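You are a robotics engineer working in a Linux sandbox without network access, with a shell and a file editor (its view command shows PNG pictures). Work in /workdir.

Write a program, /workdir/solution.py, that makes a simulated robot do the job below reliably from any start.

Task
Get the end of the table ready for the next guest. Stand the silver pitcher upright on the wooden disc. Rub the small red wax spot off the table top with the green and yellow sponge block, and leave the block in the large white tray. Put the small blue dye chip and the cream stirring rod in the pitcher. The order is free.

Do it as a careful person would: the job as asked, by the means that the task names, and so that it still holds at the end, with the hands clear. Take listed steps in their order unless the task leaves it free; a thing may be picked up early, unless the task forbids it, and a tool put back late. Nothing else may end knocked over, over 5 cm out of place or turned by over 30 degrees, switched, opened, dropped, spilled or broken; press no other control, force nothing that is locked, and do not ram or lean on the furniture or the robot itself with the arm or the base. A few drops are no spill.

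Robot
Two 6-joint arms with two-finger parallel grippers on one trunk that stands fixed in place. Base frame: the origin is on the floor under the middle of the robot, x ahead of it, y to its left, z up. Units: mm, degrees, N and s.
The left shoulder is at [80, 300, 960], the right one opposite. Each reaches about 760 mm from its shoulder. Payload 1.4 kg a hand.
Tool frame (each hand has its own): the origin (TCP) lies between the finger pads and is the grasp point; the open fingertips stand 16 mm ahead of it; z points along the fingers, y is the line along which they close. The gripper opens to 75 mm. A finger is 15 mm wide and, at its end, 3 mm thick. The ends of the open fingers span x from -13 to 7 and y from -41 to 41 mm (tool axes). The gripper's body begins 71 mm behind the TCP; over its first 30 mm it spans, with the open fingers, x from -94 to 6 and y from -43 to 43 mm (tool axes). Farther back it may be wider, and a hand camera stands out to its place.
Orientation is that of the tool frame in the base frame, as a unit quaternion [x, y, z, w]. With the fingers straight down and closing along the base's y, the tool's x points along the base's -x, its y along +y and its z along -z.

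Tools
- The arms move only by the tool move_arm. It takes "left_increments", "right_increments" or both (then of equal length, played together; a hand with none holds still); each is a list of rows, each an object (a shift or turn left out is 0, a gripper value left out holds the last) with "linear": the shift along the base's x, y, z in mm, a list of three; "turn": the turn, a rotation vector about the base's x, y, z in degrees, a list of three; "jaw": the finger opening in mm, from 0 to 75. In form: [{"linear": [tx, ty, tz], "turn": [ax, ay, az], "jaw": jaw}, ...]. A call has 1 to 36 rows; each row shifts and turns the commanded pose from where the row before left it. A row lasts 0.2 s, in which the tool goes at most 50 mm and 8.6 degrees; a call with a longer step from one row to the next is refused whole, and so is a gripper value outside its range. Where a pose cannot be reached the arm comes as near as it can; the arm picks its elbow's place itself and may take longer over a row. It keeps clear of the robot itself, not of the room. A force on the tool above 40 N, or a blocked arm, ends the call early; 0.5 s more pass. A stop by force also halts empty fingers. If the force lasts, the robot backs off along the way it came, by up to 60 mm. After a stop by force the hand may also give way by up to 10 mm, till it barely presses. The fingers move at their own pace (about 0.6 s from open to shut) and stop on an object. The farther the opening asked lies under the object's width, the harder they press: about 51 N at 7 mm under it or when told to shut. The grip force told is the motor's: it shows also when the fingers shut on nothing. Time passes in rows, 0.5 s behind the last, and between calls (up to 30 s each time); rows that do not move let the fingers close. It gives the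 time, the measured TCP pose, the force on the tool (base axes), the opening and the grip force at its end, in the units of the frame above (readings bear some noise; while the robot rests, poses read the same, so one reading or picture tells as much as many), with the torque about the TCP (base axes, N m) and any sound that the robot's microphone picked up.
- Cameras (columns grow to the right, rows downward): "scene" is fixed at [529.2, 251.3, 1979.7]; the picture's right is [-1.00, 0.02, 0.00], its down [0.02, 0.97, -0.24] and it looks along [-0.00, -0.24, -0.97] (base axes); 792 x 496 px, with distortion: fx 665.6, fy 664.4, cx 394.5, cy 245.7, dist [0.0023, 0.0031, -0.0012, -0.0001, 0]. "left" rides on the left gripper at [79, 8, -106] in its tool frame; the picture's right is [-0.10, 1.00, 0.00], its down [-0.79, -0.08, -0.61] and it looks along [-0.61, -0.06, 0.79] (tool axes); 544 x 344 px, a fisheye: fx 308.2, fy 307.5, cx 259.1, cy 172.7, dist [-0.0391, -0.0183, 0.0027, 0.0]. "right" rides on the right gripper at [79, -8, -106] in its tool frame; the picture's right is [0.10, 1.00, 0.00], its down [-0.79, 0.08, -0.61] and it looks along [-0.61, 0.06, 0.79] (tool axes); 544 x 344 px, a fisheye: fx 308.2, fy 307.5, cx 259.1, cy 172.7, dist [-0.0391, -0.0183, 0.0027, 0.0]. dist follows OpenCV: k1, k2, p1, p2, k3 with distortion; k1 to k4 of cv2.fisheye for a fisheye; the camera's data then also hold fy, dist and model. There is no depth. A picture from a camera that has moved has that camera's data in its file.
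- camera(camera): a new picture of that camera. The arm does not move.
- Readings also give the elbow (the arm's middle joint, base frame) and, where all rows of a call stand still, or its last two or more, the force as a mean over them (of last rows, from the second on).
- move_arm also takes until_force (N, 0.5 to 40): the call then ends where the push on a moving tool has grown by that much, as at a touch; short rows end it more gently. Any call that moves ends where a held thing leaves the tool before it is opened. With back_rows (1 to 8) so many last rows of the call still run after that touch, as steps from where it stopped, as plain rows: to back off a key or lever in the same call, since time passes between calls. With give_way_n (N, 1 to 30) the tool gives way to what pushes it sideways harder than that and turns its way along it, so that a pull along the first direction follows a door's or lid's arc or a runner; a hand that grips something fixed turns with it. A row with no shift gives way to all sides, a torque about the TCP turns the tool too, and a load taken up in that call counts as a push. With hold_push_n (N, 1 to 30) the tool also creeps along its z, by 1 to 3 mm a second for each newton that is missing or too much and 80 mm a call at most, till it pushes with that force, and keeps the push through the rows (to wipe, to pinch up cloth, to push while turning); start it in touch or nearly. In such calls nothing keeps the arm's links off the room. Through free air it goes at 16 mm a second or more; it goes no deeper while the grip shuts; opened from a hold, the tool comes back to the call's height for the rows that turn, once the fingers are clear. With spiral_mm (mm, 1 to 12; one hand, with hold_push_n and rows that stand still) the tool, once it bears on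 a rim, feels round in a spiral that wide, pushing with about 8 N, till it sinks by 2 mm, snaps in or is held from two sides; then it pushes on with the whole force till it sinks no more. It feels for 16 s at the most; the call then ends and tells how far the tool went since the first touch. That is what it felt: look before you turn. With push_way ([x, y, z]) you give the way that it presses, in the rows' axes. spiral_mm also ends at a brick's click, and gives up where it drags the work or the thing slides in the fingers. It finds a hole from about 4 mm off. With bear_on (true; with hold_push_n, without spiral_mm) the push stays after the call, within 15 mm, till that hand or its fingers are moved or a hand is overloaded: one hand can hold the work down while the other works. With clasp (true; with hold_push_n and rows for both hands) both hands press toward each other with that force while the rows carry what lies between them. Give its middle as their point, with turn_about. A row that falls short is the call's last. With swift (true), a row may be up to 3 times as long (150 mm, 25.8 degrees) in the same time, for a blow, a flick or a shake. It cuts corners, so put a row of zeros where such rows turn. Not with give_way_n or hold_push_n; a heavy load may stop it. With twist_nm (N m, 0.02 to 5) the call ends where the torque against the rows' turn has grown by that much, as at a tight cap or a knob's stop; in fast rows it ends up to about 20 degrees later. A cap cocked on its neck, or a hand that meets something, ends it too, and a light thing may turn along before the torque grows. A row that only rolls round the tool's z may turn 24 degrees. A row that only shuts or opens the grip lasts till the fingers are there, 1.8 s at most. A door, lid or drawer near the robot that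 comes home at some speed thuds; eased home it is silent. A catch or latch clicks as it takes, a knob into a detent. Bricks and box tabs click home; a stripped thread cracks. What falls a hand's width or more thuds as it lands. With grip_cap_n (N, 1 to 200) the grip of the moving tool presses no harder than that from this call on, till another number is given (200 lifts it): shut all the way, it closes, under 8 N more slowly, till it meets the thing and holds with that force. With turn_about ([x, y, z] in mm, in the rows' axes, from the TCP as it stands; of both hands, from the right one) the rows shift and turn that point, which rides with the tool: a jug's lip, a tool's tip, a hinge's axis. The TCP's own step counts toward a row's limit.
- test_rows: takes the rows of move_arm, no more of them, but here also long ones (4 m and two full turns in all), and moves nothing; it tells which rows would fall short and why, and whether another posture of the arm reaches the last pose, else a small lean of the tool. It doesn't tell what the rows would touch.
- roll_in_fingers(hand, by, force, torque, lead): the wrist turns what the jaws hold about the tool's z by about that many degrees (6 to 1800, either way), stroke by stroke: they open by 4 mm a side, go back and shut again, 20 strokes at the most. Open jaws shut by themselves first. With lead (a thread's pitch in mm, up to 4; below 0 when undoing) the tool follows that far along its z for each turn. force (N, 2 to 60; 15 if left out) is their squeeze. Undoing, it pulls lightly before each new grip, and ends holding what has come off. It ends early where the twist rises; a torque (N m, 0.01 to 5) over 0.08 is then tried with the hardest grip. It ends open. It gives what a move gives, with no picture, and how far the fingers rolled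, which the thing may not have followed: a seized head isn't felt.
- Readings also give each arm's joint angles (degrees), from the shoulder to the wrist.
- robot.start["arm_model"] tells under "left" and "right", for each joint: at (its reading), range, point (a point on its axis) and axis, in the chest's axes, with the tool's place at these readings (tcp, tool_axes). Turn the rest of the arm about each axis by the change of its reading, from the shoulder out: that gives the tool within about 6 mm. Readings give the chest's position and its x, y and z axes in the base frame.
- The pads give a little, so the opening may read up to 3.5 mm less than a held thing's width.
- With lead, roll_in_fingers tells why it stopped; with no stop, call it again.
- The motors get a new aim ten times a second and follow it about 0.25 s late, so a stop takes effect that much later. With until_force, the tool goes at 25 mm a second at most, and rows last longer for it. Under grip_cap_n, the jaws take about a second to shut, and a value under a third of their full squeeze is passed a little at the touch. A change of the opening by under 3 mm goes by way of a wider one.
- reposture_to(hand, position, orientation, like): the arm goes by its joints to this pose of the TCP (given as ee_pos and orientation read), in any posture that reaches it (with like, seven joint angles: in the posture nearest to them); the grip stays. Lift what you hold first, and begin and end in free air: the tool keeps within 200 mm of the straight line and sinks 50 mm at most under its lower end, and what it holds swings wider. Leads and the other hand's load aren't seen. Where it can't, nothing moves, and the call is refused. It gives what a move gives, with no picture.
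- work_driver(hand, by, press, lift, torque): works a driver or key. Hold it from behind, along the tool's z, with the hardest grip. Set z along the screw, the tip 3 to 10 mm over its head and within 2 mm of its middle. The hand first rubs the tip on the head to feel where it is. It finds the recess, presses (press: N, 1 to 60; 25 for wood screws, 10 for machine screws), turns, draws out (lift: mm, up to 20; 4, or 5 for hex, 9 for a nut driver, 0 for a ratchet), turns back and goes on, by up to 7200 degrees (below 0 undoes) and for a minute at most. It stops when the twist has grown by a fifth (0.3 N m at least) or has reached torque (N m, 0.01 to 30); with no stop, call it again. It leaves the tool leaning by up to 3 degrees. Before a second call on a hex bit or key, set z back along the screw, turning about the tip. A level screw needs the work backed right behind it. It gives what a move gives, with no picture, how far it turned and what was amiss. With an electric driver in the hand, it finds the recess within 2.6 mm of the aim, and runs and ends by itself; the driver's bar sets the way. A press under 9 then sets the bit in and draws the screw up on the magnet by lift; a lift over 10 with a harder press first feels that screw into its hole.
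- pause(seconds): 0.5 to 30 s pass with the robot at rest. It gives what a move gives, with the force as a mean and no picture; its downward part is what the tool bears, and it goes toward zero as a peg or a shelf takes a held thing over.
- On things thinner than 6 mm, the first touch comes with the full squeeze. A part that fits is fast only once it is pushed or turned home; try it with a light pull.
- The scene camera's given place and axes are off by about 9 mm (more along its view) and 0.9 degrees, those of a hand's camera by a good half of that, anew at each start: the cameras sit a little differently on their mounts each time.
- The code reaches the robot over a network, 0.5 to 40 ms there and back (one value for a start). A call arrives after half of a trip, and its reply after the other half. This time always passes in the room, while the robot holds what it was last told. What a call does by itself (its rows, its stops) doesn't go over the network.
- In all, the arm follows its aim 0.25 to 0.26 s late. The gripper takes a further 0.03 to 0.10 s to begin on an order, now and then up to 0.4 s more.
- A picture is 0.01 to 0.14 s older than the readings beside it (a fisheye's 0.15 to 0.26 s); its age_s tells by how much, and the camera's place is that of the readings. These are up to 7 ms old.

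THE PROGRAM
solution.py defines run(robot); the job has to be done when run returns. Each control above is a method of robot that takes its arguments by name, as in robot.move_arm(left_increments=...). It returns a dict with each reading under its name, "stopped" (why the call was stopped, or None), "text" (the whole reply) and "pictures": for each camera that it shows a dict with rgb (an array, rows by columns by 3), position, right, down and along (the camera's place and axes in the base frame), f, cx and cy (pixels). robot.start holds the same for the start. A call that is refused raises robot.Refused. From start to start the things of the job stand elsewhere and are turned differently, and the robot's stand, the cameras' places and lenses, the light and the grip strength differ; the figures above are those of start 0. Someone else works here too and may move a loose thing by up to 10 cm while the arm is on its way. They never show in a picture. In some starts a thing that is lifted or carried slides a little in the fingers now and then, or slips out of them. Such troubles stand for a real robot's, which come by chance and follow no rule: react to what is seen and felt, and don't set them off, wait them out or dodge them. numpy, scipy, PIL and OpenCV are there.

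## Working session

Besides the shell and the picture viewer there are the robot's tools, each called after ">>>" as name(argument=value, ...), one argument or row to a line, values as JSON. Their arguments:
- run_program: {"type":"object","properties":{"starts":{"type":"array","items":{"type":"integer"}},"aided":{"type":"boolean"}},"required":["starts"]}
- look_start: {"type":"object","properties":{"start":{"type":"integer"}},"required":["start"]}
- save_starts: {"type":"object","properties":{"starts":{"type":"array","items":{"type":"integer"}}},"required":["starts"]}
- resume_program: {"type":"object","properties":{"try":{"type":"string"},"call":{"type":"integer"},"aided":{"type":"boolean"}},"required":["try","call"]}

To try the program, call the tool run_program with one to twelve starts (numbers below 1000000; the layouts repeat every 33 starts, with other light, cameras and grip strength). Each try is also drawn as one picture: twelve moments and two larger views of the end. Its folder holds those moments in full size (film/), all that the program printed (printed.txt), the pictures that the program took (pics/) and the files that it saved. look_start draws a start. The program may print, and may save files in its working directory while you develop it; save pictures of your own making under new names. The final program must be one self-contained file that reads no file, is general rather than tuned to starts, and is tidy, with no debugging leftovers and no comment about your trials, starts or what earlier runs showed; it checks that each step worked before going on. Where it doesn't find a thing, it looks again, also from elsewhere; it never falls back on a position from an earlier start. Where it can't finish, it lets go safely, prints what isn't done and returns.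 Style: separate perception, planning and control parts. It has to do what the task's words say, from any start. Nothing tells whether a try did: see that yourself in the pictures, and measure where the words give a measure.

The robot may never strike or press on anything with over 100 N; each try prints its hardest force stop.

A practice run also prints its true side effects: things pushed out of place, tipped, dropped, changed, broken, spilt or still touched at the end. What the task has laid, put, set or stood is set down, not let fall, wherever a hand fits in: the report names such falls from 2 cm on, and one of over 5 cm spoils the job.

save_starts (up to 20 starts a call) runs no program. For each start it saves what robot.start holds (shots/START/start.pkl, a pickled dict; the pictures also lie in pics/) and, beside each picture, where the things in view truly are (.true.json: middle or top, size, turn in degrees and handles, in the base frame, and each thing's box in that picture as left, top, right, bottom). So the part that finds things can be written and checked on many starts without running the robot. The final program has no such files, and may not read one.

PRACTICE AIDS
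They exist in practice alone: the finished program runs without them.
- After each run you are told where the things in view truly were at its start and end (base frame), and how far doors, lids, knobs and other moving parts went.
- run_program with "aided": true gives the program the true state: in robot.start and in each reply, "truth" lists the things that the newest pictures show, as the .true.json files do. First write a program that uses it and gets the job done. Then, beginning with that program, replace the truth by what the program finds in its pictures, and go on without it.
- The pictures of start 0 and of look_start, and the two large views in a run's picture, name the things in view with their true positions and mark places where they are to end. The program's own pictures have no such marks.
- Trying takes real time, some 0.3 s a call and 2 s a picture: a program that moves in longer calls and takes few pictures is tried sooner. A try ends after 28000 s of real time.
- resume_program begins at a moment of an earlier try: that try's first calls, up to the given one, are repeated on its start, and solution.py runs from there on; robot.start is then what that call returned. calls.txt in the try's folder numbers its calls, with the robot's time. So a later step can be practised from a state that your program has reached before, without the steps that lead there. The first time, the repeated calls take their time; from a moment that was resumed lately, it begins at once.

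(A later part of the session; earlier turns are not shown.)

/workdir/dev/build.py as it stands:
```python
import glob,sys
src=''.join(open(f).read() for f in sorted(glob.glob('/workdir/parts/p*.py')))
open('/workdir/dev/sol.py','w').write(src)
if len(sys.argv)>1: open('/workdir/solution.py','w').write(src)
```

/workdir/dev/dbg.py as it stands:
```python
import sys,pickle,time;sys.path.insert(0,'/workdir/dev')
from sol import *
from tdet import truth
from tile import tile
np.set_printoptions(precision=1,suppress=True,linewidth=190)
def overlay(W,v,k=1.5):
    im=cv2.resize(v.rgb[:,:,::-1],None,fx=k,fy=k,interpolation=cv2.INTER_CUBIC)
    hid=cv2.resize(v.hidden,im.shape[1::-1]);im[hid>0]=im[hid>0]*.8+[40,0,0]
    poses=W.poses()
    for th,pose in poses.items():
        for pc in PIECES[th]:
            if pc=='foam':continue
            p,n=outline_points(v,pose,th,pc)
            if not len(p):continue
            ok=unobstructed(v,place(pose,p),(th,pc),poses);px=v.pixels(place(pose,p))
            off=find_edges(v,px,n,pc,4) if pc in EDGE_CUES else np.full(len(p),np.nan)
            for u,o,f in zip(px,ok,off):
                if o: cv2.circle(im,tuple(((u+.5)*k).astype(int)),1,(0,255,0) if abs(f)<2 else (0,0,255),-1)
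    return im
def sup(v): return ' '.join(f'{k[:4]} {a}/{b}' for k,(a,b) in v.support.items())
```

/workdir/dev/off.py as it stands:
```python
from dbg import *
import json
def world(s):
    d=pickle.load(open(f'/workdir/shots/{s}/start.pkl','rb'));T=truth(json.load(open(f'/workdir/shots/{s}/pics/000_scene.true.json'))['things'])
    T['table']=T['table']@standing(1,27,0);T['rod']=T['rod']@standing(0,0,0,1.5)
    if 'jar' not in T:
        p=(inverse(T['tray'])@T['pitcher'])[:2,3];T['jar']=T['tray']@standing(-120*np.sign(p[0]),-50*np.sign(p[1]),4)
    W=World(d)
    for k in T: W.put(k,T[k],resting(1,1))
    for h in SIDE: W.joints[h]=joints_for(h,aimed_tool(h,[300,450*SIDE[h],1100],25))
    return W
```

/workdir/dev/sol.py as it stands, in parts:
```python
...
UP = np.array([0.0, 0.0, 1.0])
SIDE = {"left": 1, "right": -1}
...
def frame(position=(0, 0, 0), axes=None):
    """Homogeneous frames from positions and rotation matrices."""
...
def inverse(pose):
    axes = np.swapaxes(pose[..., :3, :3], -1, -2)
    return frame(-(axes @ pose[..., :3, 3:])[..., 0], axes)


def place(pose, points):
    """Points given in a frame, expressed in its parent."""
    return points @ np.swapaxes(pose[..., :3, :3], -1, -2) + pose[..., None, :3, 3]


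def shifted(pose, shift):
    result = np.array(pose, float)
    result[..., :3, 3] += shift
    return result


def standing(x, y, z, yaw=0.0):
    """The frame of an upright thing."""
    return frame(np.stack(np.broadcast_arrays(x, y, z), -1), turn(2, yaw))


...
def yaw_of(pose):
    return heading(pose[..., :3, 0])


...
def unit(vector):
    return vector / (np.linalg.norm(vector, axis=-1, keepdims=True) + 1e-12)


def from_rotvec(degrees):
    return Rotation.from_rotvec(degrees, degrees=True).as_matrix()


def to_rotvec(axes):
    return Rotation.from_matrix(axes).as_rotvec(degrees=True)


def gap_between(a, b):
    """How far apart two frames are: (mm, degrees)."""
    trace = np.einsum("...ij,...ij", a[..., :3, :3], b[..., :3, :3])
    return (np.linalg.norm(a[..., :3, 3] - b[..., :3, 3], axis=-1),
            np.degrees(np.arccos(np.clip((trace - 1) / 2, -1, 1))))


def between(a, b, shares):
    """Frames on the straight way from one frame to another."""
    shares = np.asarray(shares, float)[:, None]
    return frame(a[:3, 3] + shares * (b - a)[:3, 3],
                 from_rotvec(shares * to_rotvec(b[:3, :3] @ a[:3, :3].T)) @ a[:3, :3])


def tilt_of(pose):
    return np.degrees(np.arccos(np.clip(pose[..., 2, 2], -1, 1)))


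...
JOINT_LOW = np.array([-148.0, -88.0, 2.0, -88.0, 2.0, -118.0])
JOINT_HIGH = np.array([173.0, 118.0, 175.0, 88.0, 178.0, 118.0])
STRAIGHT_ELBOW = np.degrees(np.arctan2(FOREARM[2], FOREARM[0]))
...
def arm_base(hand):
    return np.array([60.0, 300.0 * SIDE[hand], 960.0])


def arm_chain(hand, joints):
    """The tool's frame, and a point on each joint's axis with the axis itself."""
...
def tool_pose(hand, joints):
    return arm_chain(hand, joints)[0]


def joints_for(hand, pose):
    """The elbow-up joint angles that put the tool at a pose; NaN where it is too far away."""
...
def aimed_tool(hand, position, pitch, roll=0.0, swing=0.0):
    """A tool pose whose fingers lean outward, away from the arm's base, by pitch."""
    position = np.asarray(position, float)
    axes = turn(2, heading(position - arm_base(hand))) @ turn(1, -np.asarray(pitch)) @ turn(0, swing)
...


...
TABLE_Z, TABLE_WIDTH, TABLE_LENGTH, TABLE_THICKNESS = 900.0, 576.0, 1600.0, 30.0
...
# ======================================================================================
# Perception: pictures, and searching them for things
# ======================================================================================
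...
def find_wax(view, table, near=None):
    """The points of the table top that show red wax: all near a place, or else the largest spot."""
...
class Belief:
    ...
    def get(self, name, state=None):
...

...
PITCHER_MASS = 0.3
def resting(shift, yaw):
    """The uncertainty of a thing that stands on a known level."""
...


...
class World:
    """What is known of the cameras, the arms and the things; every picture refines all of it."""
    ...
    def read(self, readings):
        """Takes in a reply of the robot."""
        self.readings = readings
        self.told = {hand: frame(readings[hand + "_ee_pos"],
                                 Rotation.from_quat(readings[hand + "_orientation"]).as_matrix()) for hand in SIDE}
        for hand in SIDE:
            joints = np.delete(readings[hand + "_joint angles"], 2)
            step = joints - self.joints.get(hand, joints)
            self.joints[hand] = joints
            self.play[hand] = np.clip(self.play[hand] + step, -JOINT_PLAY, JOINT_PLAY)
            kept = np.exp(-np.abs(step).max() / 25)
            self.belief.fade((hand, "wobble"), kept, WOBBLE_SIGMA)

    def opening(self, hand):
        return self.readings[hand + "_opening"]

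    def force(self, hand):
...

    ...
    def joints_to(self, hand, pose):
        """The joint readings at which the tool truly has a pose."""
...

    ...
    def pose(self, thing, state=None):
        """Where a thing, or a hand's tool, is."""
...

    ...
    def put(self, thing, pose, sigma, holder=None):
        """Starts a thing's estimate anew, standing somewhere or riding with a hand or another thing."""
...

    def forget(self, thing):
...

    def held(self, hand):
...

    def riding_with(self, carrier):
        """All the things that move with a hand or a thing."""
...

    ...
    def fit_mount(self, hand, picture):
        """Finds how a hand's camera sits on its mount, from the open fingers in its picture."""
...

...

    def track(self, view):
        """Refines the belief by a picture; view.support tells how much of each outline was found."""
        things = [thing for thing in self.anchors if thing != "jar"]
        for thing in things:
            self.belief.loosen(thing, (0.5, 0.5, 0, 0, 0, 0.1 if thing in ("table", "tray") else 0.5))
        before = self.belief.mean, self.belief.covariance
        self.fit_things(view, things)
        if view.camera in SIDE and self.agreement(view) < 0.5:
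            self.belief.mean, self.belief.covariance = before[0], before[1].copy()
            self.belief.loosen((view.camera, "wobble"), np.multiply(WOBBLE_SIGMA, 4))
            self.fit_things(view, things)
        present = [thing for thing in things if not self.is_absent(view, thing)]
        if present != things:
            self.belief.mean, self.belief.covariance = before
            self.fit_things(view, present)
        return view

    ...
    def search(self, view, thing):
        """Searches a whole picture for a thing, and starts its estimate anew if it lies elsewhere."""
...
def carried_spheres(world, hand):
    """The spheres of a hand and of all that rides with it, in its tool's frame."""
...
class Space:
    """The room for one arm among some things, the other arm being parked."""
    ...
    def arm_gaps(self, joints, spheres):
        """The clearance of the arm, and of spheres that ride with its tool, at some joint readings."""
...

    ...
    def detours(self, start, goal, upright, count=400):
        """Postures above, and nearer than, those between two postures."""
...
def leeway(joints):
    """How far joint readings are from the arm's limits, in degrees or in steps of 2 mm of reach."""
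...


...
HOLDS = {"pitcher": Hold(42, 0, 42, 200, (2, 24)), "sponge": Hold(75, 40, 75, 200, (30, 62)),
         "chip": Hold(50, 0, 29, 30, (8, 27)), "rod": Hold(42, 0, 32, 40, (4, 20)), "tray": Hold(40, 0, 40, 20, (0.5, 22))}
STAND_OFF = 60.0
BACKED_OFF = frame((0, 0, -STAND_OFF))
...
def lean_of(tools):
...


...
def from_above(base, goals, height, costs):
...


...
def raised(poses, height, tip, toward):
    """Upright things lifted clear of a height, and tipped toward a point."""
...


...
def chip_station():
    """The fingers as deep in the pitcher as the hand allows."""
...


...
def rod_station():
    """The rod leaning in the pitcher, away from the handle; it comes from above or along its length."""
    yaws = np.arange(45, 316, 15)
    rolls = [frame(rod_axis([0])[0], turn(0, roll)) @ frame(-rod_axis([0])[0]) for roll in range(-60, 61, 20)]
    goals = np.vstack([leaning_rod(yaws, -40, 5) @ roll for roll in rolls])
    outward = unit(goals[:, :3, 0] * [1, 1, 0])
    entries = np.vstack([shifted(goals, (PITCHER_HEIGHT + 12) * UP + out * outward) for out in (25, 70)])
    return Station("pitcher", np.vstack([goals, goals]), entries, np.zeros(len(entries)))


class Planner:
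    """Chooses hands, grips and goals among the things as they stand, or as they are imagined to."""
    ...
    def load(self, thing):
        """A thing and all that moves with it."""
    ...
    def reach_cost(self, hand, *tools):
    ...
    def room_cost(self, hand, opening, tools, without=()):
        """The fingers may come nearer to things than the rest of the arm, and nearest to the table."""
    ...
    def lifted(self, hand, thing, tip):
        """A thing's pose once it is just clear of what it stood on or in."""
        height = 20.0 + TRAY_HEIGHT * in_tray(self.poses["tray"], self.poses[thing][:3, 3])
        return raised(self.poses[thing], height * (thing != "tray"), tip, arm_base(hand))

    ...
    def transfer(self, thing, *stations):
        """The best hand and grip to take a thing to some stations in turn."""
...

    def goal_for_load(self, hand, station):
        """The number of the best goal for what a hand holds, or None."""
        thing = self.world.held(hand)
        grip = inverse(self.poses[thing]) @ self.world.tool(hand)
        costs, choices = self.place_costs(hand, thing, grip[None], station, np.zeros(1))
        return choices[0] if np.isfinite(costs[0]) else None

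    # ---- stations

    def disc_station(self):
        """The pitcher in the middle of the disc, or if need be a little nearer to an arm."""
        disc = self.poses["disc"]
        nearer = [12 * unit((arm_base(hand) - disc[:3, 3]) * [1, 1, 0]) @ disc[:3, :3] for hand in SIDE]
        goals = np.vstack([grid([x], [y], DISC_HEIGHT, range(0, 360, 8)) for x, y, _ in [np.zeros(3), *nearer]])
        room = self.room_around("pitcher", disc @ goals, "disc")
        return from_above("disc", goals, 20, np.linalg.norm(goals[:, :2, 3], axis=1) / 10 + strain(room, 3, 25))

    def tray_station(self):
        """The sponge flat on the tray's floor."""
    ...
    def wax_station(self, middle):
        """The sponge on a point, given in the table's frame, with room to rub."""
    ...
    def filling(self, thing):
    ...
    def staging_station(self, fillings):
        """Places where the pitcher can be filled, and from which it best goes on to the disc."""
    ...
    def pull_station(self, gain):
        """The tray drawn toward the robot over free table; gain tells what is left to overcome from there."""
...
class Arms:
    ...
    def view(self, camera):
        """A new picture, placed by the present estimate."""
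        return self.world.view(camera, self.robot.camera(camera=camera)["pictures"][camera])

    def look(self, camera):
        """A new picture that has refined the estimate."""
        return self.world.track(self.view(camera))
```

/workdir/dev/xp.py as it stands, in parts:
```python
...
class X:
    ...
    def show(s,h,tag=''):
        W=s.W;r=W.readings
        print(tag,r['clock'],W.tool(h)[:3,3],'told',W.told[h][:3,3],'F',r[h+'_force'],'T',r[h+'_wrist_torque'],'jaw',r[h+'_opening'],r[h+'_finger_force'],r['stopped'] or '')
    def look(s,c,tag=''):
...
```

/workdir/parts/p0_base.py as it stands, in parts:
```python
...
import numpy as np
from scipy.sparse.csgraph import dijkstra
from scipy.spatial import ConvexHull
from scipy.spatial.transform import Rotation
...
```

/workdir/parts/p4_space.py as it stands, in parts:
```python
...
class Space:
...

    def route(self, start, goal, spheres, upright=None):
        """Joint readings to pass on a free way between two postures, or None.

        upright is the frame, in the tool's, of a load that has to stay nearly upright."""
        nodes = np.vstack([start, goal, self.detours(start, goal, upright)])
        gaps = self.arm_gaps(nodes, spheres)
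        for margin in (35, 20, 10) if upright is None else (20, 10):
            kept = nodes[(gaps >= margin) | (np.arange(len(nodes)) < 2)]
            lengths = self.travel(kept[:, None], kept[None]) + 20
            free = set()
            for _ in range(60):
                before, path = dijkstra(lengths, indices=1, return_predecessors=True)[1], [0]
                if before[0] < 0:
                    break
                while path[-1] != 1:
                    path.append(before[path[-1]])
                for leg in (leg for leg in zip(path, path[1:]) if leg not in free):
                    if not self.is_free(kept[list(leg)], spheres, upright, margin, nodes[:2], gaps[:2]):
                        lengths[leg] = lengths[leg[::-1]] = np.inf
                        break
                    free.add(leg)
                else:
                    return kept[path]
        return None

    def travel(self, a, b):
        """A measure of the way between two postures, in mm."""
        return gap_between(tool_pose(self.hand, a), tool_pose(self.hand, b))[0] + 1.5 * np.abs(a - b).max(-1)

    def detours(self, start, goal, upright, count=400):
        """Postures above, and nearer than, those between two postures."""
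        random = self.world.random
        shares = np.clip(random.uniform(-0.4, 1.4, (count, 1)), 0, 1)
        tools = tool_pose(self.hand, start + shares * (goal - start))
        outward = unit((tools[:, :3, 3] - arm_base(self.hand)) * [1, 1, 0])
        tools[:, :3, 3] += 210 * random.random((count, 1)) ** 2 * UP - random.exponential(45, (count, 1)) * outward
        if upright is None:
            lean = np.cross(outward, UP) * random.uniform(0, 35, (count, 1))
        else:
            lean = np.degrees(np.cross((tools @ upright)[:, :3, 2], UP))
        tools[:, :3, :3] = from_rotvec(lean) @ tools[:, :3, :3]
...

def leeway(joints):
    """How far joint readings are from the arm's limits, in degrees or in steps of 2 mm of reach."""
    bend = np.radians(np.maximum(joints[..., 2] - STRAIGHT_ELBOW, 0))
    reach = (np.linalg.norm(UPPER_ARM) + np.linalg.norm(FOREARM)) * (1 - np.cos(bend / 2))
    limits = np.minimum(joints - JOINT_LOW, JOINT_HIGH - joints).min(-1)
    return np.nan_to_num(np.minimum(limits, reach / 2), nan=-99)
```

View /workdir/view/t.png

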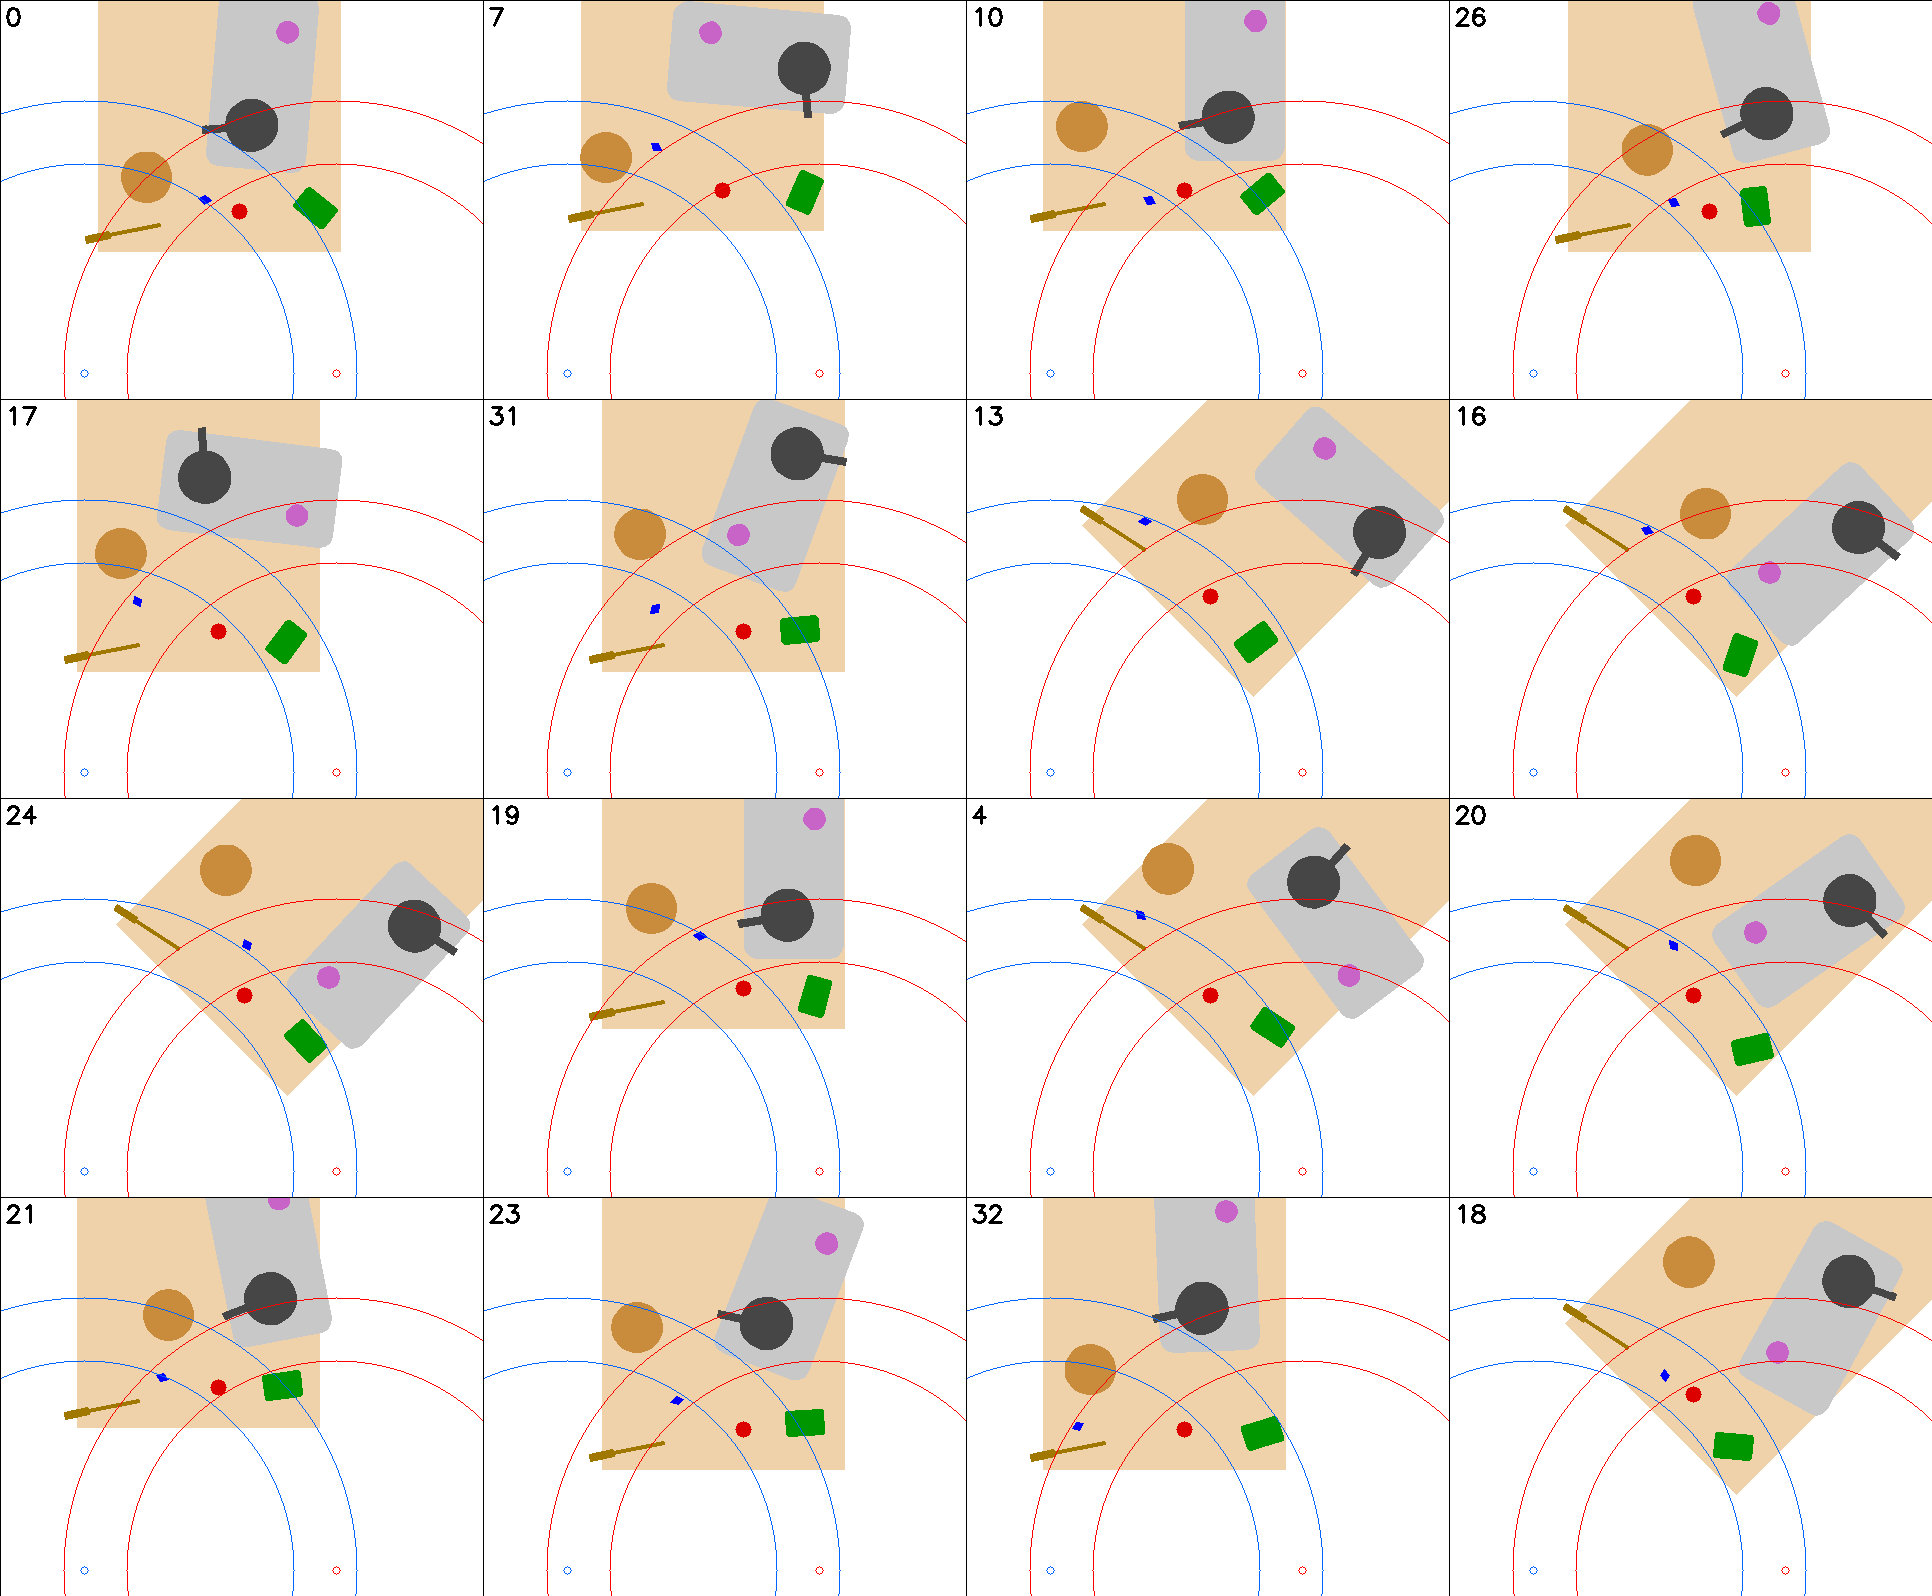

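```bash
cd /workdir; cat > parts/p6_arms.py <<'E'


# ======================================================================================
# Control: moving an arm
# ======================================================================================

class Trouble(Exception):
    """A step did not go as planned."""


# The longest row, in mm and degrees, at each pace.
QUICK, STEADY, GENTLE = (32.0, 7.0), (16.0, 4.0), (7.0, 2.0)
MOST_ROWS = 36

# The joints' stiffness in N m a degree, and how many degrees friction lets them trail.
STIFFNESS = np.radians([80, 80, 80, 10, 10, 10])
STICTION = np.array([0.16, 0.58, 0.5, 0.38, 0.33, 0.27])


class Arm:
    """One arm.  Its joints are soft, so they are aimed beyond where they should be by what friction and
    the load take, and by a bounded trim that is learnt from where they come to rest."""

    def __init__(self, robot, world, hand):
        self.robot, self.world, self.hand = robot, world, hand
        self.aim, self.wanted = world.told[hand], world.joints[hand]
        self.lead, self.trim, self.load_trim = np.zeros(6), np.zeros(6), None
        self.force, self.lever = np.zeros(3), np.zeros(3)

    def send(self, rows, **options):
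        for first in range(0, len(rows), MOST_ROWS):
            try:
                reply = self.robot.move_arm(**{self.hand + "_increments": rows[first:first + MOST_ROWS]}, **options)
            except self.robot.Refused as refusal:
                raise Trouble(f"a move was refused: {refusal}")
            self.world.read(reply)
            if reply["stopped"]:
                self.wanted, self.lead = self.world.joints[self.hand], np.zeros(6)
                self.aim = tool_pose(self.hand, self.aimed_joints(self.wanted))
                raise Trouble(f"the {self.hand} arm was stopped: {reply['stopped']}")

    def aimed_joints(self, joints):
        """What the joints must be told for them to stand at some readings."""
        tool, points, axes = arm_chain(self.hand, joints)
        torque = (np.cross(place(tool, self.lever[None]) - points, self.force / 1000) * axes).sum(-1)
        aimed = joints + self.lead + self.trim + torque / STIFFNESS + (0 if self.load_trim is None else self.load_trim)
        return np.clip(aimed, np.maximum(JOINT_LOW, [-180, -180, STRAIGHT_ELBOW + 6, -180, -180, -180]), JOINT_HIGH)

    def rows_to(self, aim, pace=(45.0, 8.0)):
        shift, angle = gap_between(self.aim, aim)
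        poses = between(self.aim, aim, np.linspace(0, 1, int(max(shift / pace[0], angle / pace[1])) + 2))
        self.aim = aim
        return [{"linear": (b - a)[:3, 3].tolist(), "turn": to_rotvec(b[:3, :3] @ a[:3, :3].T).tolist()}
                for a, b in zip(poses, poses[1:])]

    def paced(self, postures, pace):
        """A posture for each row of a move through some postures, easing in and out."""
        corners = np.vstack([self.wanted, postures])
        if np.isnan(corners).any():
            raise Trouble(f"a pose is out of the {self.hand} arm's reach")
        dense = np.vstack([corners[:1]] + [np.linspace(a, b, int(np.abs(b - a).max() * 3) + 2)[1:]
                                           for a, b in zip(corners, corners[1:])])
        poses = tool_pose(self.hand, dense)
        shift, angle = gap_between(poses[:-1], poses[1:])
        spent = np.append(0, np.cumsum(np.maximum(shift / pace[0], angle / pace[1]) + 1e-9))
        count = int(spent[-1] + 1.8)
        steps = np.minimum(np.minimum(np.arange(1, count + 1), np.arange(count, 0, -1)) / 2, 1)
        return np.stack([np.interp(np.cumsum(steps) * spent[-1] / steps.sum(), spent, column) for column in dense.T], 1)

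    def follow(self, postures, pace, learn=0.4):
        """Moves through postures and comes to rest; a share of the error that is left goes into the trim."""
        rows = []
        for joints in self.paced(postures, pace):
            self.lead = np.clip(self.lead + 4 * (joints - self.wanted), -STICTION, STICTION)
            self.wanted = joints
            rows += self.rows_to(tool_pose(self.hand, self.aimed_joints(joints)))
        self.send(rows + [{}, {}])
        error = learn * (self.wanted - self.world.joints[self.hand])
        if self.load_trim is None:
            self.trim = np.clip(self.trim + error, -2, 2)
        else:
            self.load_trim = np.clip(self.load_trim + error, -4, 4)
        self.wanted = self.world.joints[self.hand]

    def line_to(self, target):
        """The postures on a straight move of the tool."""
        tool = self.world.tool(self.hand)
        shift, angle = gap_between(tool, target)
        joints = self.world.joints_to(self.hand, between(tool, target, np.linspace(0, 1, int(max(shift, 4 * angle) / 10) + 2)))
        return joints[1:] + np.nan_to_num(self.world.joints[self.hand] - joints[0])

    def move(self, target, pace=STEADY, within=None, learn=0.4):
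        """Moves the tool in a straight line, and then corrects its place till it is within so many mm."""
        self.follow(self.line_to(target), pace, learn)
        for _ in range(3 if within else 0):
            shift, angle = gap_between(self.world.tool(self.hand), target)
            if shift < within and angle < 1.2:
                break
            self.follow(self.line_to(target), GENTLE, learn=0.6)

    def travel(self, goal, short=0.0):
        """Goes by a free way to a posture, or stops so many mm short of it."""
        world, hand = self.world, self.hand
        upright = inverse(world.tool(hand)) @ world.pose("pitcher") if world.held(hand) == "pitcher" else None
        space = Space(world, hand, without=world.riding_with(hand))
        route = None if np.isnan(goal).any() else space.route(self.wanted, goal, carried_spheres(world, hand), upright)
        if route is None:
            raise Trouble(f"the {hand} arm has no free way")
        route = np.vstack([np.linspace(a, b, 20) for a, b in zip(route, route[1:])])
        beyond = np.flatnonzero(gap_between(tool_pose(hand, route), tool_pose(hand, goal))[0] >= short)
        if len(beyond):
            self.follow(route[:beyond[-1] + 1], QUICK if world.held(hand) is None else STEADY)

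    def exert(self, force, lever=(0, 0, 0)):
        """From now on the tool pushes with a force, which acts at a point of its frame."""
        self.force, self.lever, self.load_trim = np.array(force, float), np.array(lever, float), np.zeros(6)

    def relax(self):
        """Eases off till the tool pushes on nothing."""
        self.force, self.lead, self.load_trim = np.zeros(3), np.zeros(6), None
        self.send(self.rows_to(tool_pose(self.hand, self.aimed_joints(self.wanted)), GENTLE) + [{}, {}])
        self.wanted = self.world.joints[self.hand]

    def set_jaws(self, opening, squeeze=200):
        """Opens or shuts the fingers, and tells the opening that they came to."""
        self.send([{"jaw": float(opening)}, {}, {}], grip_cap_n=squeeze)
        return self.world.opening(self.hand)
E
cat > parts/p7_job.py <<'E'


# ======================================================================================
# The job
# ======================================================================================

THINGS = ("table", "tray", "disc", "pitcher", "jar", "sponge", "chip", "rod")
IN_HAND_SIGMA = (3, 3, 3, 4, 4, 4)


def parked(hand):
    return joints_for(hand, aimed_tool(hand, [300, 450 * SIDE[hand], 1100], 25))


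class Job:
    def __init__(self, robot):
        self.robot, self.world = robot, World(robot.start)
        self.arms = {hand: Arm(robot, self.world, hand) for hand in SIDE}
        self.wax = None

    def view(self, camera):
        """A new picture, placed by the present estimate."""
        return self.world.view(camera, self.robot.camera(camera=camera)["pictures"][camera])

    def look(self, camera):
        """A new picture that has refined the estimate."""
        return self.world.track(self.view(camera))

    def prepare(self):
        world = self.world
        for hand, arm in self.arms.items():
            world.fit_mount(hand, self.robot.start["pictures"][hand])
            rise = arm.line_to(shifted(world.tool(hand), (990 - world.tool(hand)[2, 3]) * UP))
            arm.follow(np.vstack([rise[leeway(rise) > 2], parked(hand)]), QUICK)
        view = self.view("scene")
        for thing in THINGS:
            world.search(view, thing)
        world.track(view)
        self.wax = place(inverse(world.pose("table")), find_wax(view, world.pose("table")))
        for hand in SIDE:
            self.calibrate(hand)

    def calibrate(self, hand):
        outward = unit((place(self.world.pose("table"), np.array([[60.0, 0, 0]]))[0] - arm_base(hand)) * [1, 1, 0])
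        for out, up, pitch, roll in ((330, 130, 20, 0), (400, 100, 25, 35 * SIDE[hand])):
            self.arms[hand].travel(joints_for(hand, aimed_tool(hand, arm_base(hand) + out * outward + up * UP, pitch, roll)))
            self.look(hand)
        self.park(hand)

    def park(self, hand):
        self.arms[hand].travel(parked(hand))

    def pick(self, transfer):
        world, thing, hand = self.world, transfer.thing, transfer.hand
        arm, hold = self.arms[hand], HOLDS[thing]

        def target(back):
            return world.pose(thing) @ transfer.grip @ frame((0, 0, -back))

        arm.set_jaws(hold.before)
        arm.travel(Planner(world).viewpoint(hand, target(0)))
        self.look(hand)
        arm.travel(world.joints_to(hand, target(STAND_OFF)))
        self.look(hand)
        arm.move(target(STAND_OFF / 2), GENTLE, within=2.5)
        arm.move(target(0), GENTLE, within=2)
        if not hold.widths[0] < arm.set_jaws(hold.shut, hold.squeeze) < hold.widths[1]:
            raise Trouble(f"the grip missed the {thing}")
        lifted = Planner(world).lifted(hand, thing, transfer.tip) @ transfer.grip
        world.put(thing, world.pose(thing), IN_HAND_SIGMA, hand)
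        if thing == "pitcher":
            arm.exert(9.81 * PITCHER_MASS * UP, world.anchors["pitcher"][:3] @ [0, 0, 50, 1])
        if thing != "tray":
            arm.move(lifted, GENTLE, within=5)
        if thing in ("pitcher", "rod"):
            self.look(hand)

    def tool_for(self, hand, station, pose):
        """The tool's pose that brings its load to a pose of a station."""
        world = self.world
        grip = np.eye(4) if station.of_tool else inverse(world.pose(world.held(hand))) @ world.tool(hand)
        return world.pose(station.base) @ pose @ grip

    def bring(self, hand, station):
        world, arm = self.world, self.arms[hand]
        choice = Planner(world).goal_for_load(hand, station)
        if choice is None:
            raise Trouble(f"there is no place for the {world.held(hand)}")
        entry, goal = station.entries[choice], station.goals[choice]
        if station.base == "disc":
            arm.travel(world.joints_to(hand, self.tool_for(hand, station, entry)), short=130)
            self.look("scene")
        arm.travel(world.joints_to(hand, self.tool_for(hand, station, entry)))
        self.look(hand)
        arm.move(self.tool_for(hand, station, entry), GENTLE, within=2.5)
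        return entry, goal

    def put_down(self, hand, station):
        world, arm, thing = self.world, self.arms[hand], self.world.held(hand)
        entry, goal = self.bring(hand, station)
        arm.move(self.tool_for(hand, station, between(entry, goal, [0.7])[0]), GENTLE, within=2.5)
        arm.move(self.tool_for(hand, station, goal), GENTLE, learn=0)
        arm.relax()
        arm.set_jaws(HOLDS[thing].after)
        if thing == "chip":
            world.forget(thing)
            arm.move(self.tool_for(hand, station, entry), GENTLE)
            return
        world.put(thing, world.pose(station.base) @ goal, resting(5, 6), "pitcher" if thing == "rod" else None)
        arm.move(world.tool(hand) @ BACKED_OFF, GENTLE)

    def wipe(self, hand):
        world, arm = self.world, self.arms[hand]
        station = Planner(world).wax_station(self.wax.mean(0))
        goal = self.bring(hand, station)[1]
        down = self.tool_for(hand, station, goal)
        arm.move(down, GENTLE, learn=0)
        arm.exert(-5 * UP)
        turns = np.radians(np.arange(0, 721, 30))
        strokes = 22 * np.minimum(1, np.minimum(turns, turns[::-1]))[:, None] * np.stack([np.cos(turns), np.sin(turns), 0 * turns], 1)
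        arm.follow(world.joints_to(hand, frame(down[:3, 3] + strokes, down[:3, :3])), STEADY, learn=0)
        arm.relax()
        arm.move(shifted(down, 30 * UP))

    def drag(self, transfer):
        world, hand, arm = self.world, transfer.hand, self.arms[transfer.hand]
        riders = {thing: inverse(world.pose("tray")) @ world.pose(thing) for thing in Planner(world).load("tray")}
        self.pick(transfer)
        station = transfer.stations[0]
        arm.exert((0, 0, 0))
        arm.move(self.tool_for(hand, station, station.goals[transfer.choices[0]]), GENTLE, within=8, learn=1)
        arm.relax()
        arm.set_jaws(HOLDS["tray"].after)
        tray = standing(*world.pose("tray")[:2, 3], TABLE_Z, yaw_of(world.pose("tray")))
        for thing, relative in riders.items():
            world.put(thing, tray @ relative, resting(10, 3))
        arm.move(world.tool(hand) @ BACKED_OFF, GENTLE)
E
python3 - <<'E'
p='parts/p5_plan.py';s=open(p).read()
s=s.replace("STAND_OFF = 60.0","STAND_OFF = 45.0")
s=s.replace('''    # ---- stations
''','''    def viewpoint(self, hand, tool):
        """A posture some way short of a grip, from which the hand's camera shows the thing."""
        tools = np.array([raised(tool @ frame((0, 0, -back)), up, tip, arm_base(hand))
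                          for tip in (0, 12, 24) for back, up in ((90, 20), (100, 0), (70, 0))] + [tool @ BACKED_OFF])
        costs = self.reach_cost(hand, tools) + self.room_cost(hand, 50, [tools]) + 0.15 * np.arange(len(tools))
        return self.world.joints_to(hand, tools[np.argmin(costs)])

    # ---- stations
''')
s=s.replace('''        return raised(self.poses[thing], height * (thing != "tray"), tip, arm_base(hand))''','''        return raised(self.poses[thing], height * (thing != "tray"), tip, arm_base(hand))''')
s=s.replace('''        grip = inverse(self.poses[thing]) @ self.world.tool(hand)
''','''        grip = inverse(self.poses[thing]) @ self.world.tool(hand)
''')
s=s.replace("for roll in range(-60, 61, 20)]","for roll in range(-100, 101, 20)]")
open(p,'w').write(s)
p='parts/p3_world.py';s=open(p).read()
s=s.replace('''        things = [thing for thing in self.anchors if thing != "jar"]
''','''        things = [thing for thing in self.anchors if self.is_tracked(thing)]
''')
s=s.replace('''    def track(self, view):''','''    def is_tracked(self, thing):
        """Glass, a squeezed sponge, and what is half hidden in the fingers or the pitcher show no sure outline."""
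        return thing != "jar" and (thing not in self.holders or self.holders[thing] in SIDE and thing in ("pitcher", "rod"))

    def track(self, view):''')
open(p,'w').write(s)
E
python3 dev/build.py
cat > dev/rec.py <<'E'
from dbg import *
class Rec:
    """dev wrapper: records calls"""
    def __init__(s,r): s.r=r;s.start=r.start;s.Refused=r.Refused;s.log=[];s.job=None;s.truth=None;s.n=0
    def move_arm(s,**k):
        rep=s.r.move_arm(**k);s.n+=1;h='left' if 'left_increments' in k else 'right';a=s.job.arms[h]
        s.log.append(dict(n=s.n,h=h,rows=len(k[h+'_increments']),last=k[h+'_increments'][-1]=={},aim=a.aim.copy(),wanted=a.wanted.copy(),lead=a.lead.copy(),trim=a.trim.copy(),lt=None if a.load_trim is None else a.load_trim.copy(),force=a.force.copy(),lever=a.lever.copy(),held=s.job.world.held(h),rep={x:v for x,v in rep.items() if x not in('pictures','truth')}))
        pickle.dump(s.log,open('log.pkl','wb'));return rep
    def camera(s,**k):
        rep=s.r.camera(**k);s.n+=1;s.truth=rep.get('truth');return rep
    def __getattr__(s,n): return getattr(s.r,n)
def tr(R,names):
    for t in R.truth or []:
        if any(n in t['name'] for n in names.split()): print('     truth',t['name'][-7:],t['centre'],'tilt',t.get('tilt'),'yaw',t.get('yaw'),t.get('foot_top_z'))
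def d(t): 
    return f"{t.thing} {t.cost:.1f}"+(f" {t.hand[0]}/{lean_of(t.grip):.0f}"+(f'+{t.tip}' if t.tip else '')+('H' if t.thing=='pitcher' and np.hypot(*t.grip[:2,3])>85 else '') if t.hand else '')
class DJob(Job):
    def __init__(s,robot):
        R=Rec(robot);R.job=s;super().__init__(R);s.k=0
    def look(s,c):
        v=super().look(c);s.k+=1;W=s.world;cv2.imwrite(f'o{s.k:02d}_{c}.jpg',overlay(W,v));print(f'  {s.k} #{s.robot.n} t{W.readings["clock"]:.0f}',c,sup(v))
        for th,h in W.holders.items():
            if h in SIDE: print('     held',th,W.opening(h),W.readings[h+'_finger_force'],W.belief.get(th),W.pose(th)[:3,3],'tilt %.1f'%tilt_of(W.pose(th)));tr(s.robot,th)
        return v
E
cat > dev/x2.py <<'E'
from rec import *
import sol
def go(J,t,tag=''):
    print(tag,d(t));J.pick(t);J.put_down(t.hand,t.stations[-1]);J.look(t.hand);tr(J.robot,t.thing);J.park(t.hand);J.look('scene');tr(J.robot,t.thing)
def run(robot):
    J=DJob(robot);W=J.world;J.prepare();P=lambda:Planner(W)
    if P().transfer('pitcher').cost<3:
        t=P().transfer('pitcher',P().staging_station(['chip','rod']));go(J,t,'stage')
        st=chip_station()
        if t.hand=='left': st=st._replace(goals=shifted(st.goals,45*UP))
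        go(J,P().transfer('chip',st));go(J,P().filling('rod'));go(J,P().transfer('pitcher',P().disc_station()))
    else:
        t=P().transfer('sponge',P().wax_station(J.wax.mean(0)),P().tray_station());print(d(t));J.pick(t);J.wipe(t.hand);J.put_down(t.hand,t.stations[-1]);J.park(t.hand)
        v=J.look('scene');print('wax',len(find_wax(v,W.pose('table'),place(W.pose('table'),J.wax).mean(0))));tr(J.robot,'sponge')
        home=inverse(W.pose('table'))@W.pose('tray')
        t=P().transfer('tray',P().pull_station(lambda p:2*p.transfer('pitcher').cost));print(d(t),(W.pose('table')@t.stations[0].goals[t.choices[0]])[:3,3]);tr(J.robot,'tray jar');J.drag(t);J.park(t.hand);J.look('scene');tr(J.robot,'tray jar');print(W.pose('tray')[:3,3])
        t=P().transfer('tray',from_above('table',home[None],0,np.zeros(1)));print(d(t));J.drag(t);J.park(t.hand);J.look('scene');tr(J.robot,'tray jar')
E
cat > solution.py <<'E'
import sys
sys.path.insert(0,'/workdir/dev')
from x2 import run
E
cat > dev/fake.py <<'E'
from off import *
import sol
class FakeRobot:
    class Refused(Exception): pass
    def __init__(s,W):
        s.W=W;s.t=0;s.cmd={h:tool_pose(h,W.joints[h]) for h in SIDE};s.jaw={h:75. for h in SIDE};s.width=10
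    def reply(s):
        r={'stopped':None,'clock':s.t}
        for h in SIDE:
            c=s.cmd[h];q=joints_for(h,c);assert np.isfinite(q).all()
            a=s.job.arms[h]
            if a.load_trim is not None: q=a.wanted;c=tool_pose(h,q)
            else: q=q-a.lead-a.trim;c=tool_pose(h,q)
            r[h+'_ee_pos']=c[:3,3];r[h+'_orientation']=Rotation.from_matrix(c[:3,:3]).as_quat();r[h+'_joint angles']=np.insert(q,2,0);r[h+'_opening']=s.jaw[h];r[h+'_force']=[0,0,0];r[h+'_finger_force']=20
        return r
    def move_arm(s,grip_cap_n=None,**k):
        for key,rows in k.items():
            h=key.split('_')[0];assert 1<=len(rows)<=36
            for r in rows:
                l=np.array(r.get('linear',[0,0,0.]));t=np.array(r.get('turn',[0,0,0.]));assert np.linalg.norm(l)<50 and np.linalg.norm(t)<8.6
                s.cmd[h]=frame(s.cmd[h][:3,3]+l,from_rotvec(t)@s.cmd[h][:3,:3]);s.t+=.2
                if 'jaw' in r: s.jaw[h]=r['jaw'] or s.width
            s.t+=.5
        return s.reply()
def fake_job(s):
    W=world(s);R=FakeRobot(W);J=Job.__new__(Job);R.job=J;J.robot=R;J.world=W;W.read({**W.readings,**{h+'_joint angles':np.insert(W.joints[h],2,0) for h in SIDE}})
    for h in SIDE: W.told[h]=R.cmd[h]
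    J.arms={h:Arm(R,W,h) for h in SIDE};J.look=lambda c:None;J.wax=np.array([[96.,-48,0]]);return J
E
cat > dev/d.py <<'E'
from fake import *
import x2,traceback
for s in eval(sys.argv[1]):
    J=fake_job(s);J.prepare=lambda:[J.calibrate(h) for h in SIDE];J.robot.truth=None;x2.DJob=lambda r:J;x2.find_wax=lambda *a:[]
    try: x2.run(None)
    except Exception: traceback.print_exc()
    print(s,J.robot.t)
E
cd dev; python3 d.py "[3,9,2]"
```

```text
stage pitcher 0.7 l/62H
3 34.69999999999997
stage pitcher 0.9 r/48+10
 chip 0.2 l/0
 rod 0.4 l/24
 pitcher 0.0 l/48
9 161.0999999999996
sponge 2.0 r/30
2 48.50000000000012Traceback (most recent call last):
  File "/workdir/dev/d.py", line 5, in <module>
    try: x2.run(None)
         ~~~~~~^^^^^^
  File "/workdir/dev/x2.py", line 8, in run
    t=P().transfer('pitcher',P().staging_station(['chip','rod']));go(J,t,'stage')
                                                                  ~~^^^^^^^^^^^^^
  File "/workdir/dev/x2.py", line 4, in go
    print(tag,d(t));J.pick(t);J.put_down(t.hand,t.stations[-1]);J.look(t.hand);tr(J.robot,t.thing);J.park(t.hand);J.look('scene');tr(J.robot,t.thing)
                              ~~~~~~~~~~^^^^^^^^^^^^^^^^^^^^^^^
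  File "/workdir/dev/sol.py", line 1889, in put_down
    entry, goal = self.bring(hand, station)
                  ~~~~~~~~~~^^^^^^^^^^^^^^^
  File "/workdir/dev/sol.py", line 1882, in bring
    arm.travel(world.joints_to(hand, self.tool_for(hand, station, entry)))
    ~~~~~~~~~~^^^^^^^^^^^^^^^^^^^^^^^^^^^^^^^^^^^^^^^^^^^^^^^^^^^^^^^^^^^^
  File "/workdir/dev/sol.py", line 1770, in travel
    raise Trouble(f"the {hand} arm has no free way")
sol.Trouble: the left arm has no free way
Traceback (most recent call last):
  File "/workdir/dev/d.py", line 5, in <module>
    try: x2.run(None)
         ~~~~~~^^^^^^
  File "/workdir/dev/x2.py", line 13, in run
    t=P().transfer('sponge',P().wax_station(J.wax.mean(0)),P().tray_station());print(d(t));J.pick(t);J.wipe(t.hand);J.put_down(t.hand,t.stations[-1]);J.park(t.hand)
                                                                                                                    ~~~~~~~~~~^^^^^^^^^^^^^^^^^^^^^^^
  File "/workdir/dev/sol.py", line 1889, in put_down
    entry, goal = self.bring(hand, station)
                  ~~~~~~~~~~^^^^^^^^^^^^^^^
  File "/workdir/dev/sol.py", line 1882, in bring
    arm.travel(world.joints_to(hand, self.tool_for(hand, station, entry)))
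    ~~~~~~~~~~^^^^^^^^^^^^^^^^^^^^^^^^^^^^^^^^^^^^^^^^^^^^^^^^^^^^^^^^^^^^
  File "/workdir/dev/sol.py", line 1770, in travel
    raise Trouble(f"the {hand} arm has no free way")
sol.Trouble: the right arm has no free way
```

```bash
cd /workdir/dev; cat > d2.py <<'E'
from fake import *
import x2,traceback
old=Space.route
def route(self,start,goal,S,up=None):
    r=old(self,start,goal,S,up)
    if r is None:
        N=np.vstack([start,goal,self.detours(start,goal,up)]);g=self.arm_gaps(N,S);print(N[:2],g[:2],np.sort(g).round());print(tool_pose(self.hand,N[:2])[:,:3,3]);print(self.arm_gaps(np.linspace(start,goal,20),S))
    return r
Space.route=route
for s in eval(sys.argv[1]):
    J=fake_job(s);J.prepare=lambda:[J.calibrate(h) for h in SIDE];J.robot.truth=None;x2.DJob=lambda r:J;x2.find_wax=lambda *a:[]
    try: x2.run(None)
    except Trouble as e: print(e)
E
python3 d2.py "[3,2]"
```

```text
stage pitcher 0.7 l/62H
[[ 23.7  39.9  55.4  26.6  54.8 -21.4]
 [ 75.   19.8  89.7  60.1 152.7  79.5]] [43.7 19.9] [-17. -10.  -8.  -8.  -7.  -6.  -4.  -4.  -4.  -3.  -3.  -3.  -3.  -2.  -2.  -1.  -1.   1.   4.   7.   8.  10.  11.  15.  15.  16.  16.  17.  18.  20.  20.  20.  21.  21.  23.  23.  24.
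  24.  25.  25.  26.  28.  29.  30.  30.  34.  34.  34.  35.  36.  36.  37.  39.  40.  44.  44.  45.  45.  45.  45.  45.  45.  45.  45.  45.  45.  45.  45.  45.  45.  45.  45.  45.  45.
  45.  45.  45.  45.  45.  45.  45.  45.  45.  45.  45.  45.  45.  45.  45.  45.  45.  45.]
[[ 579.1  -18.1 1048.4]
 [ 283.3  -40.2  996. ]]
[ 43.7  21.3   0.   -3.9 -15.3 -30.2 -43.1 -53.6 -61.7 -67.6 -70.9 -71.6 -69.8 -65.2 -57.8 -47.8 -34.9 -19.2  -0.9  19.9]
the left arm has no free way
sponge 2.0 r/30
[[ 44.8  20.7  85.4  50.2 110.8  40.7]
 [  8.4  38.5  55.5  45.6  80.5 -16.1]] [29.6 29.5] [-27. -23. -23. -21. -20. -18. -17.  -6.  -6.  -4.  -2.  -2.   4.   6.   6.  11.  12.  12.  13.  13.  15.  15.  17.  18.  19.  20.  21.  23.  24.  25.  25.  26.  26.  27.  28.  29.  29.
  29.  30.  30.  30.  32.  33.  35.  36.  37.  41.  41.  44.  45.  45.  45.  45.  45.  45.  45.  45.  45.  45.  45.  45.  45.  45.  45.  45.  45.  45.  45.  45.  45.  45.  45.  45.  45.
  45.  45.  45.  45.  45.  45.  45.  45.  45.  45.  45.  45.  45.  45.  45.  45.  45.  45.]
[[ 388.3  -19.   963.4]
 [ 608.3 -203.4  999. ]]
[ 29.6  30.6  24.5  11.4  -1.3  -3.7  -2.7  -0.8   1.1  -6.8 -17.4 -27.3 -24.1 -23.3 -27.5 -22.1  -7.8   3.6  18.4  29.5]
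the right arm has no free way
```

```bash
cd /workdir; python3 - <<'E'
p='parts/p4_space.py';s=open(p).read()
a=s.index("    def route(self");b=s.index("def leeway(")
s=s[:a]+'''    def route(self, start, goal, spheres, upright=None):
        """Joint readings along a short and free way between two postures, or None.

        upright is the frame, in the tool's, of a load that has to stay nearly upright."""
        ways = self.arcs(start, goal, upright)
        places = tool_pose(self.hand, ways)[..., :3, 3]
        steps = np.linalg.norm(np.diff(places, axis=1), axis=-1) + 1.5 * np.abs(np.diff(ways, axis=1)).max(-1)
        lengths = steps.sum(1) + 20 * np.maximum(6 - leeway(ways).min(1), 0)
        ample, end_gaps = 35 if upright is None else 22, self.arm_gaps(np.array([start, goal]), spheres)
        best, least = None, np.inf
        for index in np.argsort(lengths):
            if lengths[index] >= least:
                break
            apart = np.linalg.norm(places[index, :, None] - places[index, [0, -1]], axis=-1)
            enough = (end_gaps - 2 + 0.25 * apart).min(1)
            for every in (4, 1):
                gaps = self.arm_gaps(ways[index, ::every], spheres)
                margin = gaps[gaps < enough[::every]].min(initial=ample)
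                cost = lengths[index] + 20 * (ample - margin) if margin >= 7 else np.inf
                if cost >= least:
                    break
            else:
                best, least = ways[index], cost
        return best

    def arcs(self, start, goal, upright):
        """Ways between two postures that bulge upward and toward the arm's base, the hand leaning more on them."""
        leans = (0, 15, 32) if upright is None else (0, 8)
        up, inward, lean, late, early = np.array(list(itertools.product(
            (0, 20, 45, 80, 130, 190), (0, 40, 100, 180), leans, (0, 0.2), (0, 0.2)))).T[..., None, None]
        time = np.linspace(0, 1, 49)[:, None]
        share = np.clip((time - late) / (1 - late - early), 0, 1)
        bulge = np.sin(np.pi / 2 * np.minimum(np.minimum(time, 1 - time) / 0.3, 1))
        tools, ends = tool_pose(self.hand, start + share * (goal - start)), tool_pose(self.hand, np.array([start, goal]))
        outward = unit((tools[..., :3, 3] - arm_base(self.hand)) * [1, 1, 0])
        tools[..., 2:3, 3] = ends[0, 2, 3] + share * (ends[1, 2, 3] - ends[0, 2, 3])
        tools[..., :3, 3] += bulge * (up * UP - inward * outward)
        turns = np.cross(outward, UP) * lean * bulge
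        if upright is not None:
            first, last = (ends @ upright)[:, :3, 2]
            turns += np.degrees(np.cross((tools @ upright)[..., :3, 2], first + share * (last - first)))
        tools[..., :3, :3] = from_rotvec(turns.reshape(-1, 3)).reshape(turns.shape + (3,)) @ tools[..., :3, :3]
        ways = joints_for(self.hand, tools)
        least = min(2, leeway(start), leeway(goal)) - 0.5
        return ways[(leeway(ways).min(1) >= least) & (np.abs(np.diff(ways, axis=1)).max((1, 2)) < 15)]


'''+s[b:]
open(p,'w').write(s)
p='parts/p6_arms.py';s=open(p).read()
s=s.replace('''        route = np.vstack([np.linspace(a, b, 20) for a, b in zip(route, route[1:])])
''','')
open(p,'w').write(s)
p='parts/p0_base.py';s=open(p).read()
s=s.replace("from scipy.sparse.csgraph import dijkstra\n","")
open(p,'w').write(s)
E
python3 dev/build.py; cd dev; time python3 d.py "[3,9,2]" 2>&1 | grep -v "^  *[~^]" | tail -40
```

```text
stage pitcher 0.7 l/62H
 chip 0.2 l/20
 rod 0.4 l/12
 pitcher 0.0 l/48
3 164.3999999999994
stage pitcher 0.9 r/48+10
 chip 0.2 l/0
 rod 0.4 l/24
 pitcher 0.0 l/48
9 160.6999999999996
sponge 2.0 r/30
wax 0
tray 2.1 r/23 [ 498.8 -134.9  900. ]
[ 500.3 -134.4  900. ]
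tray 0.1 r/23
2 124.700000000001
real	0m52.640s
user	0m54.238s
sys	0m0.612s
```

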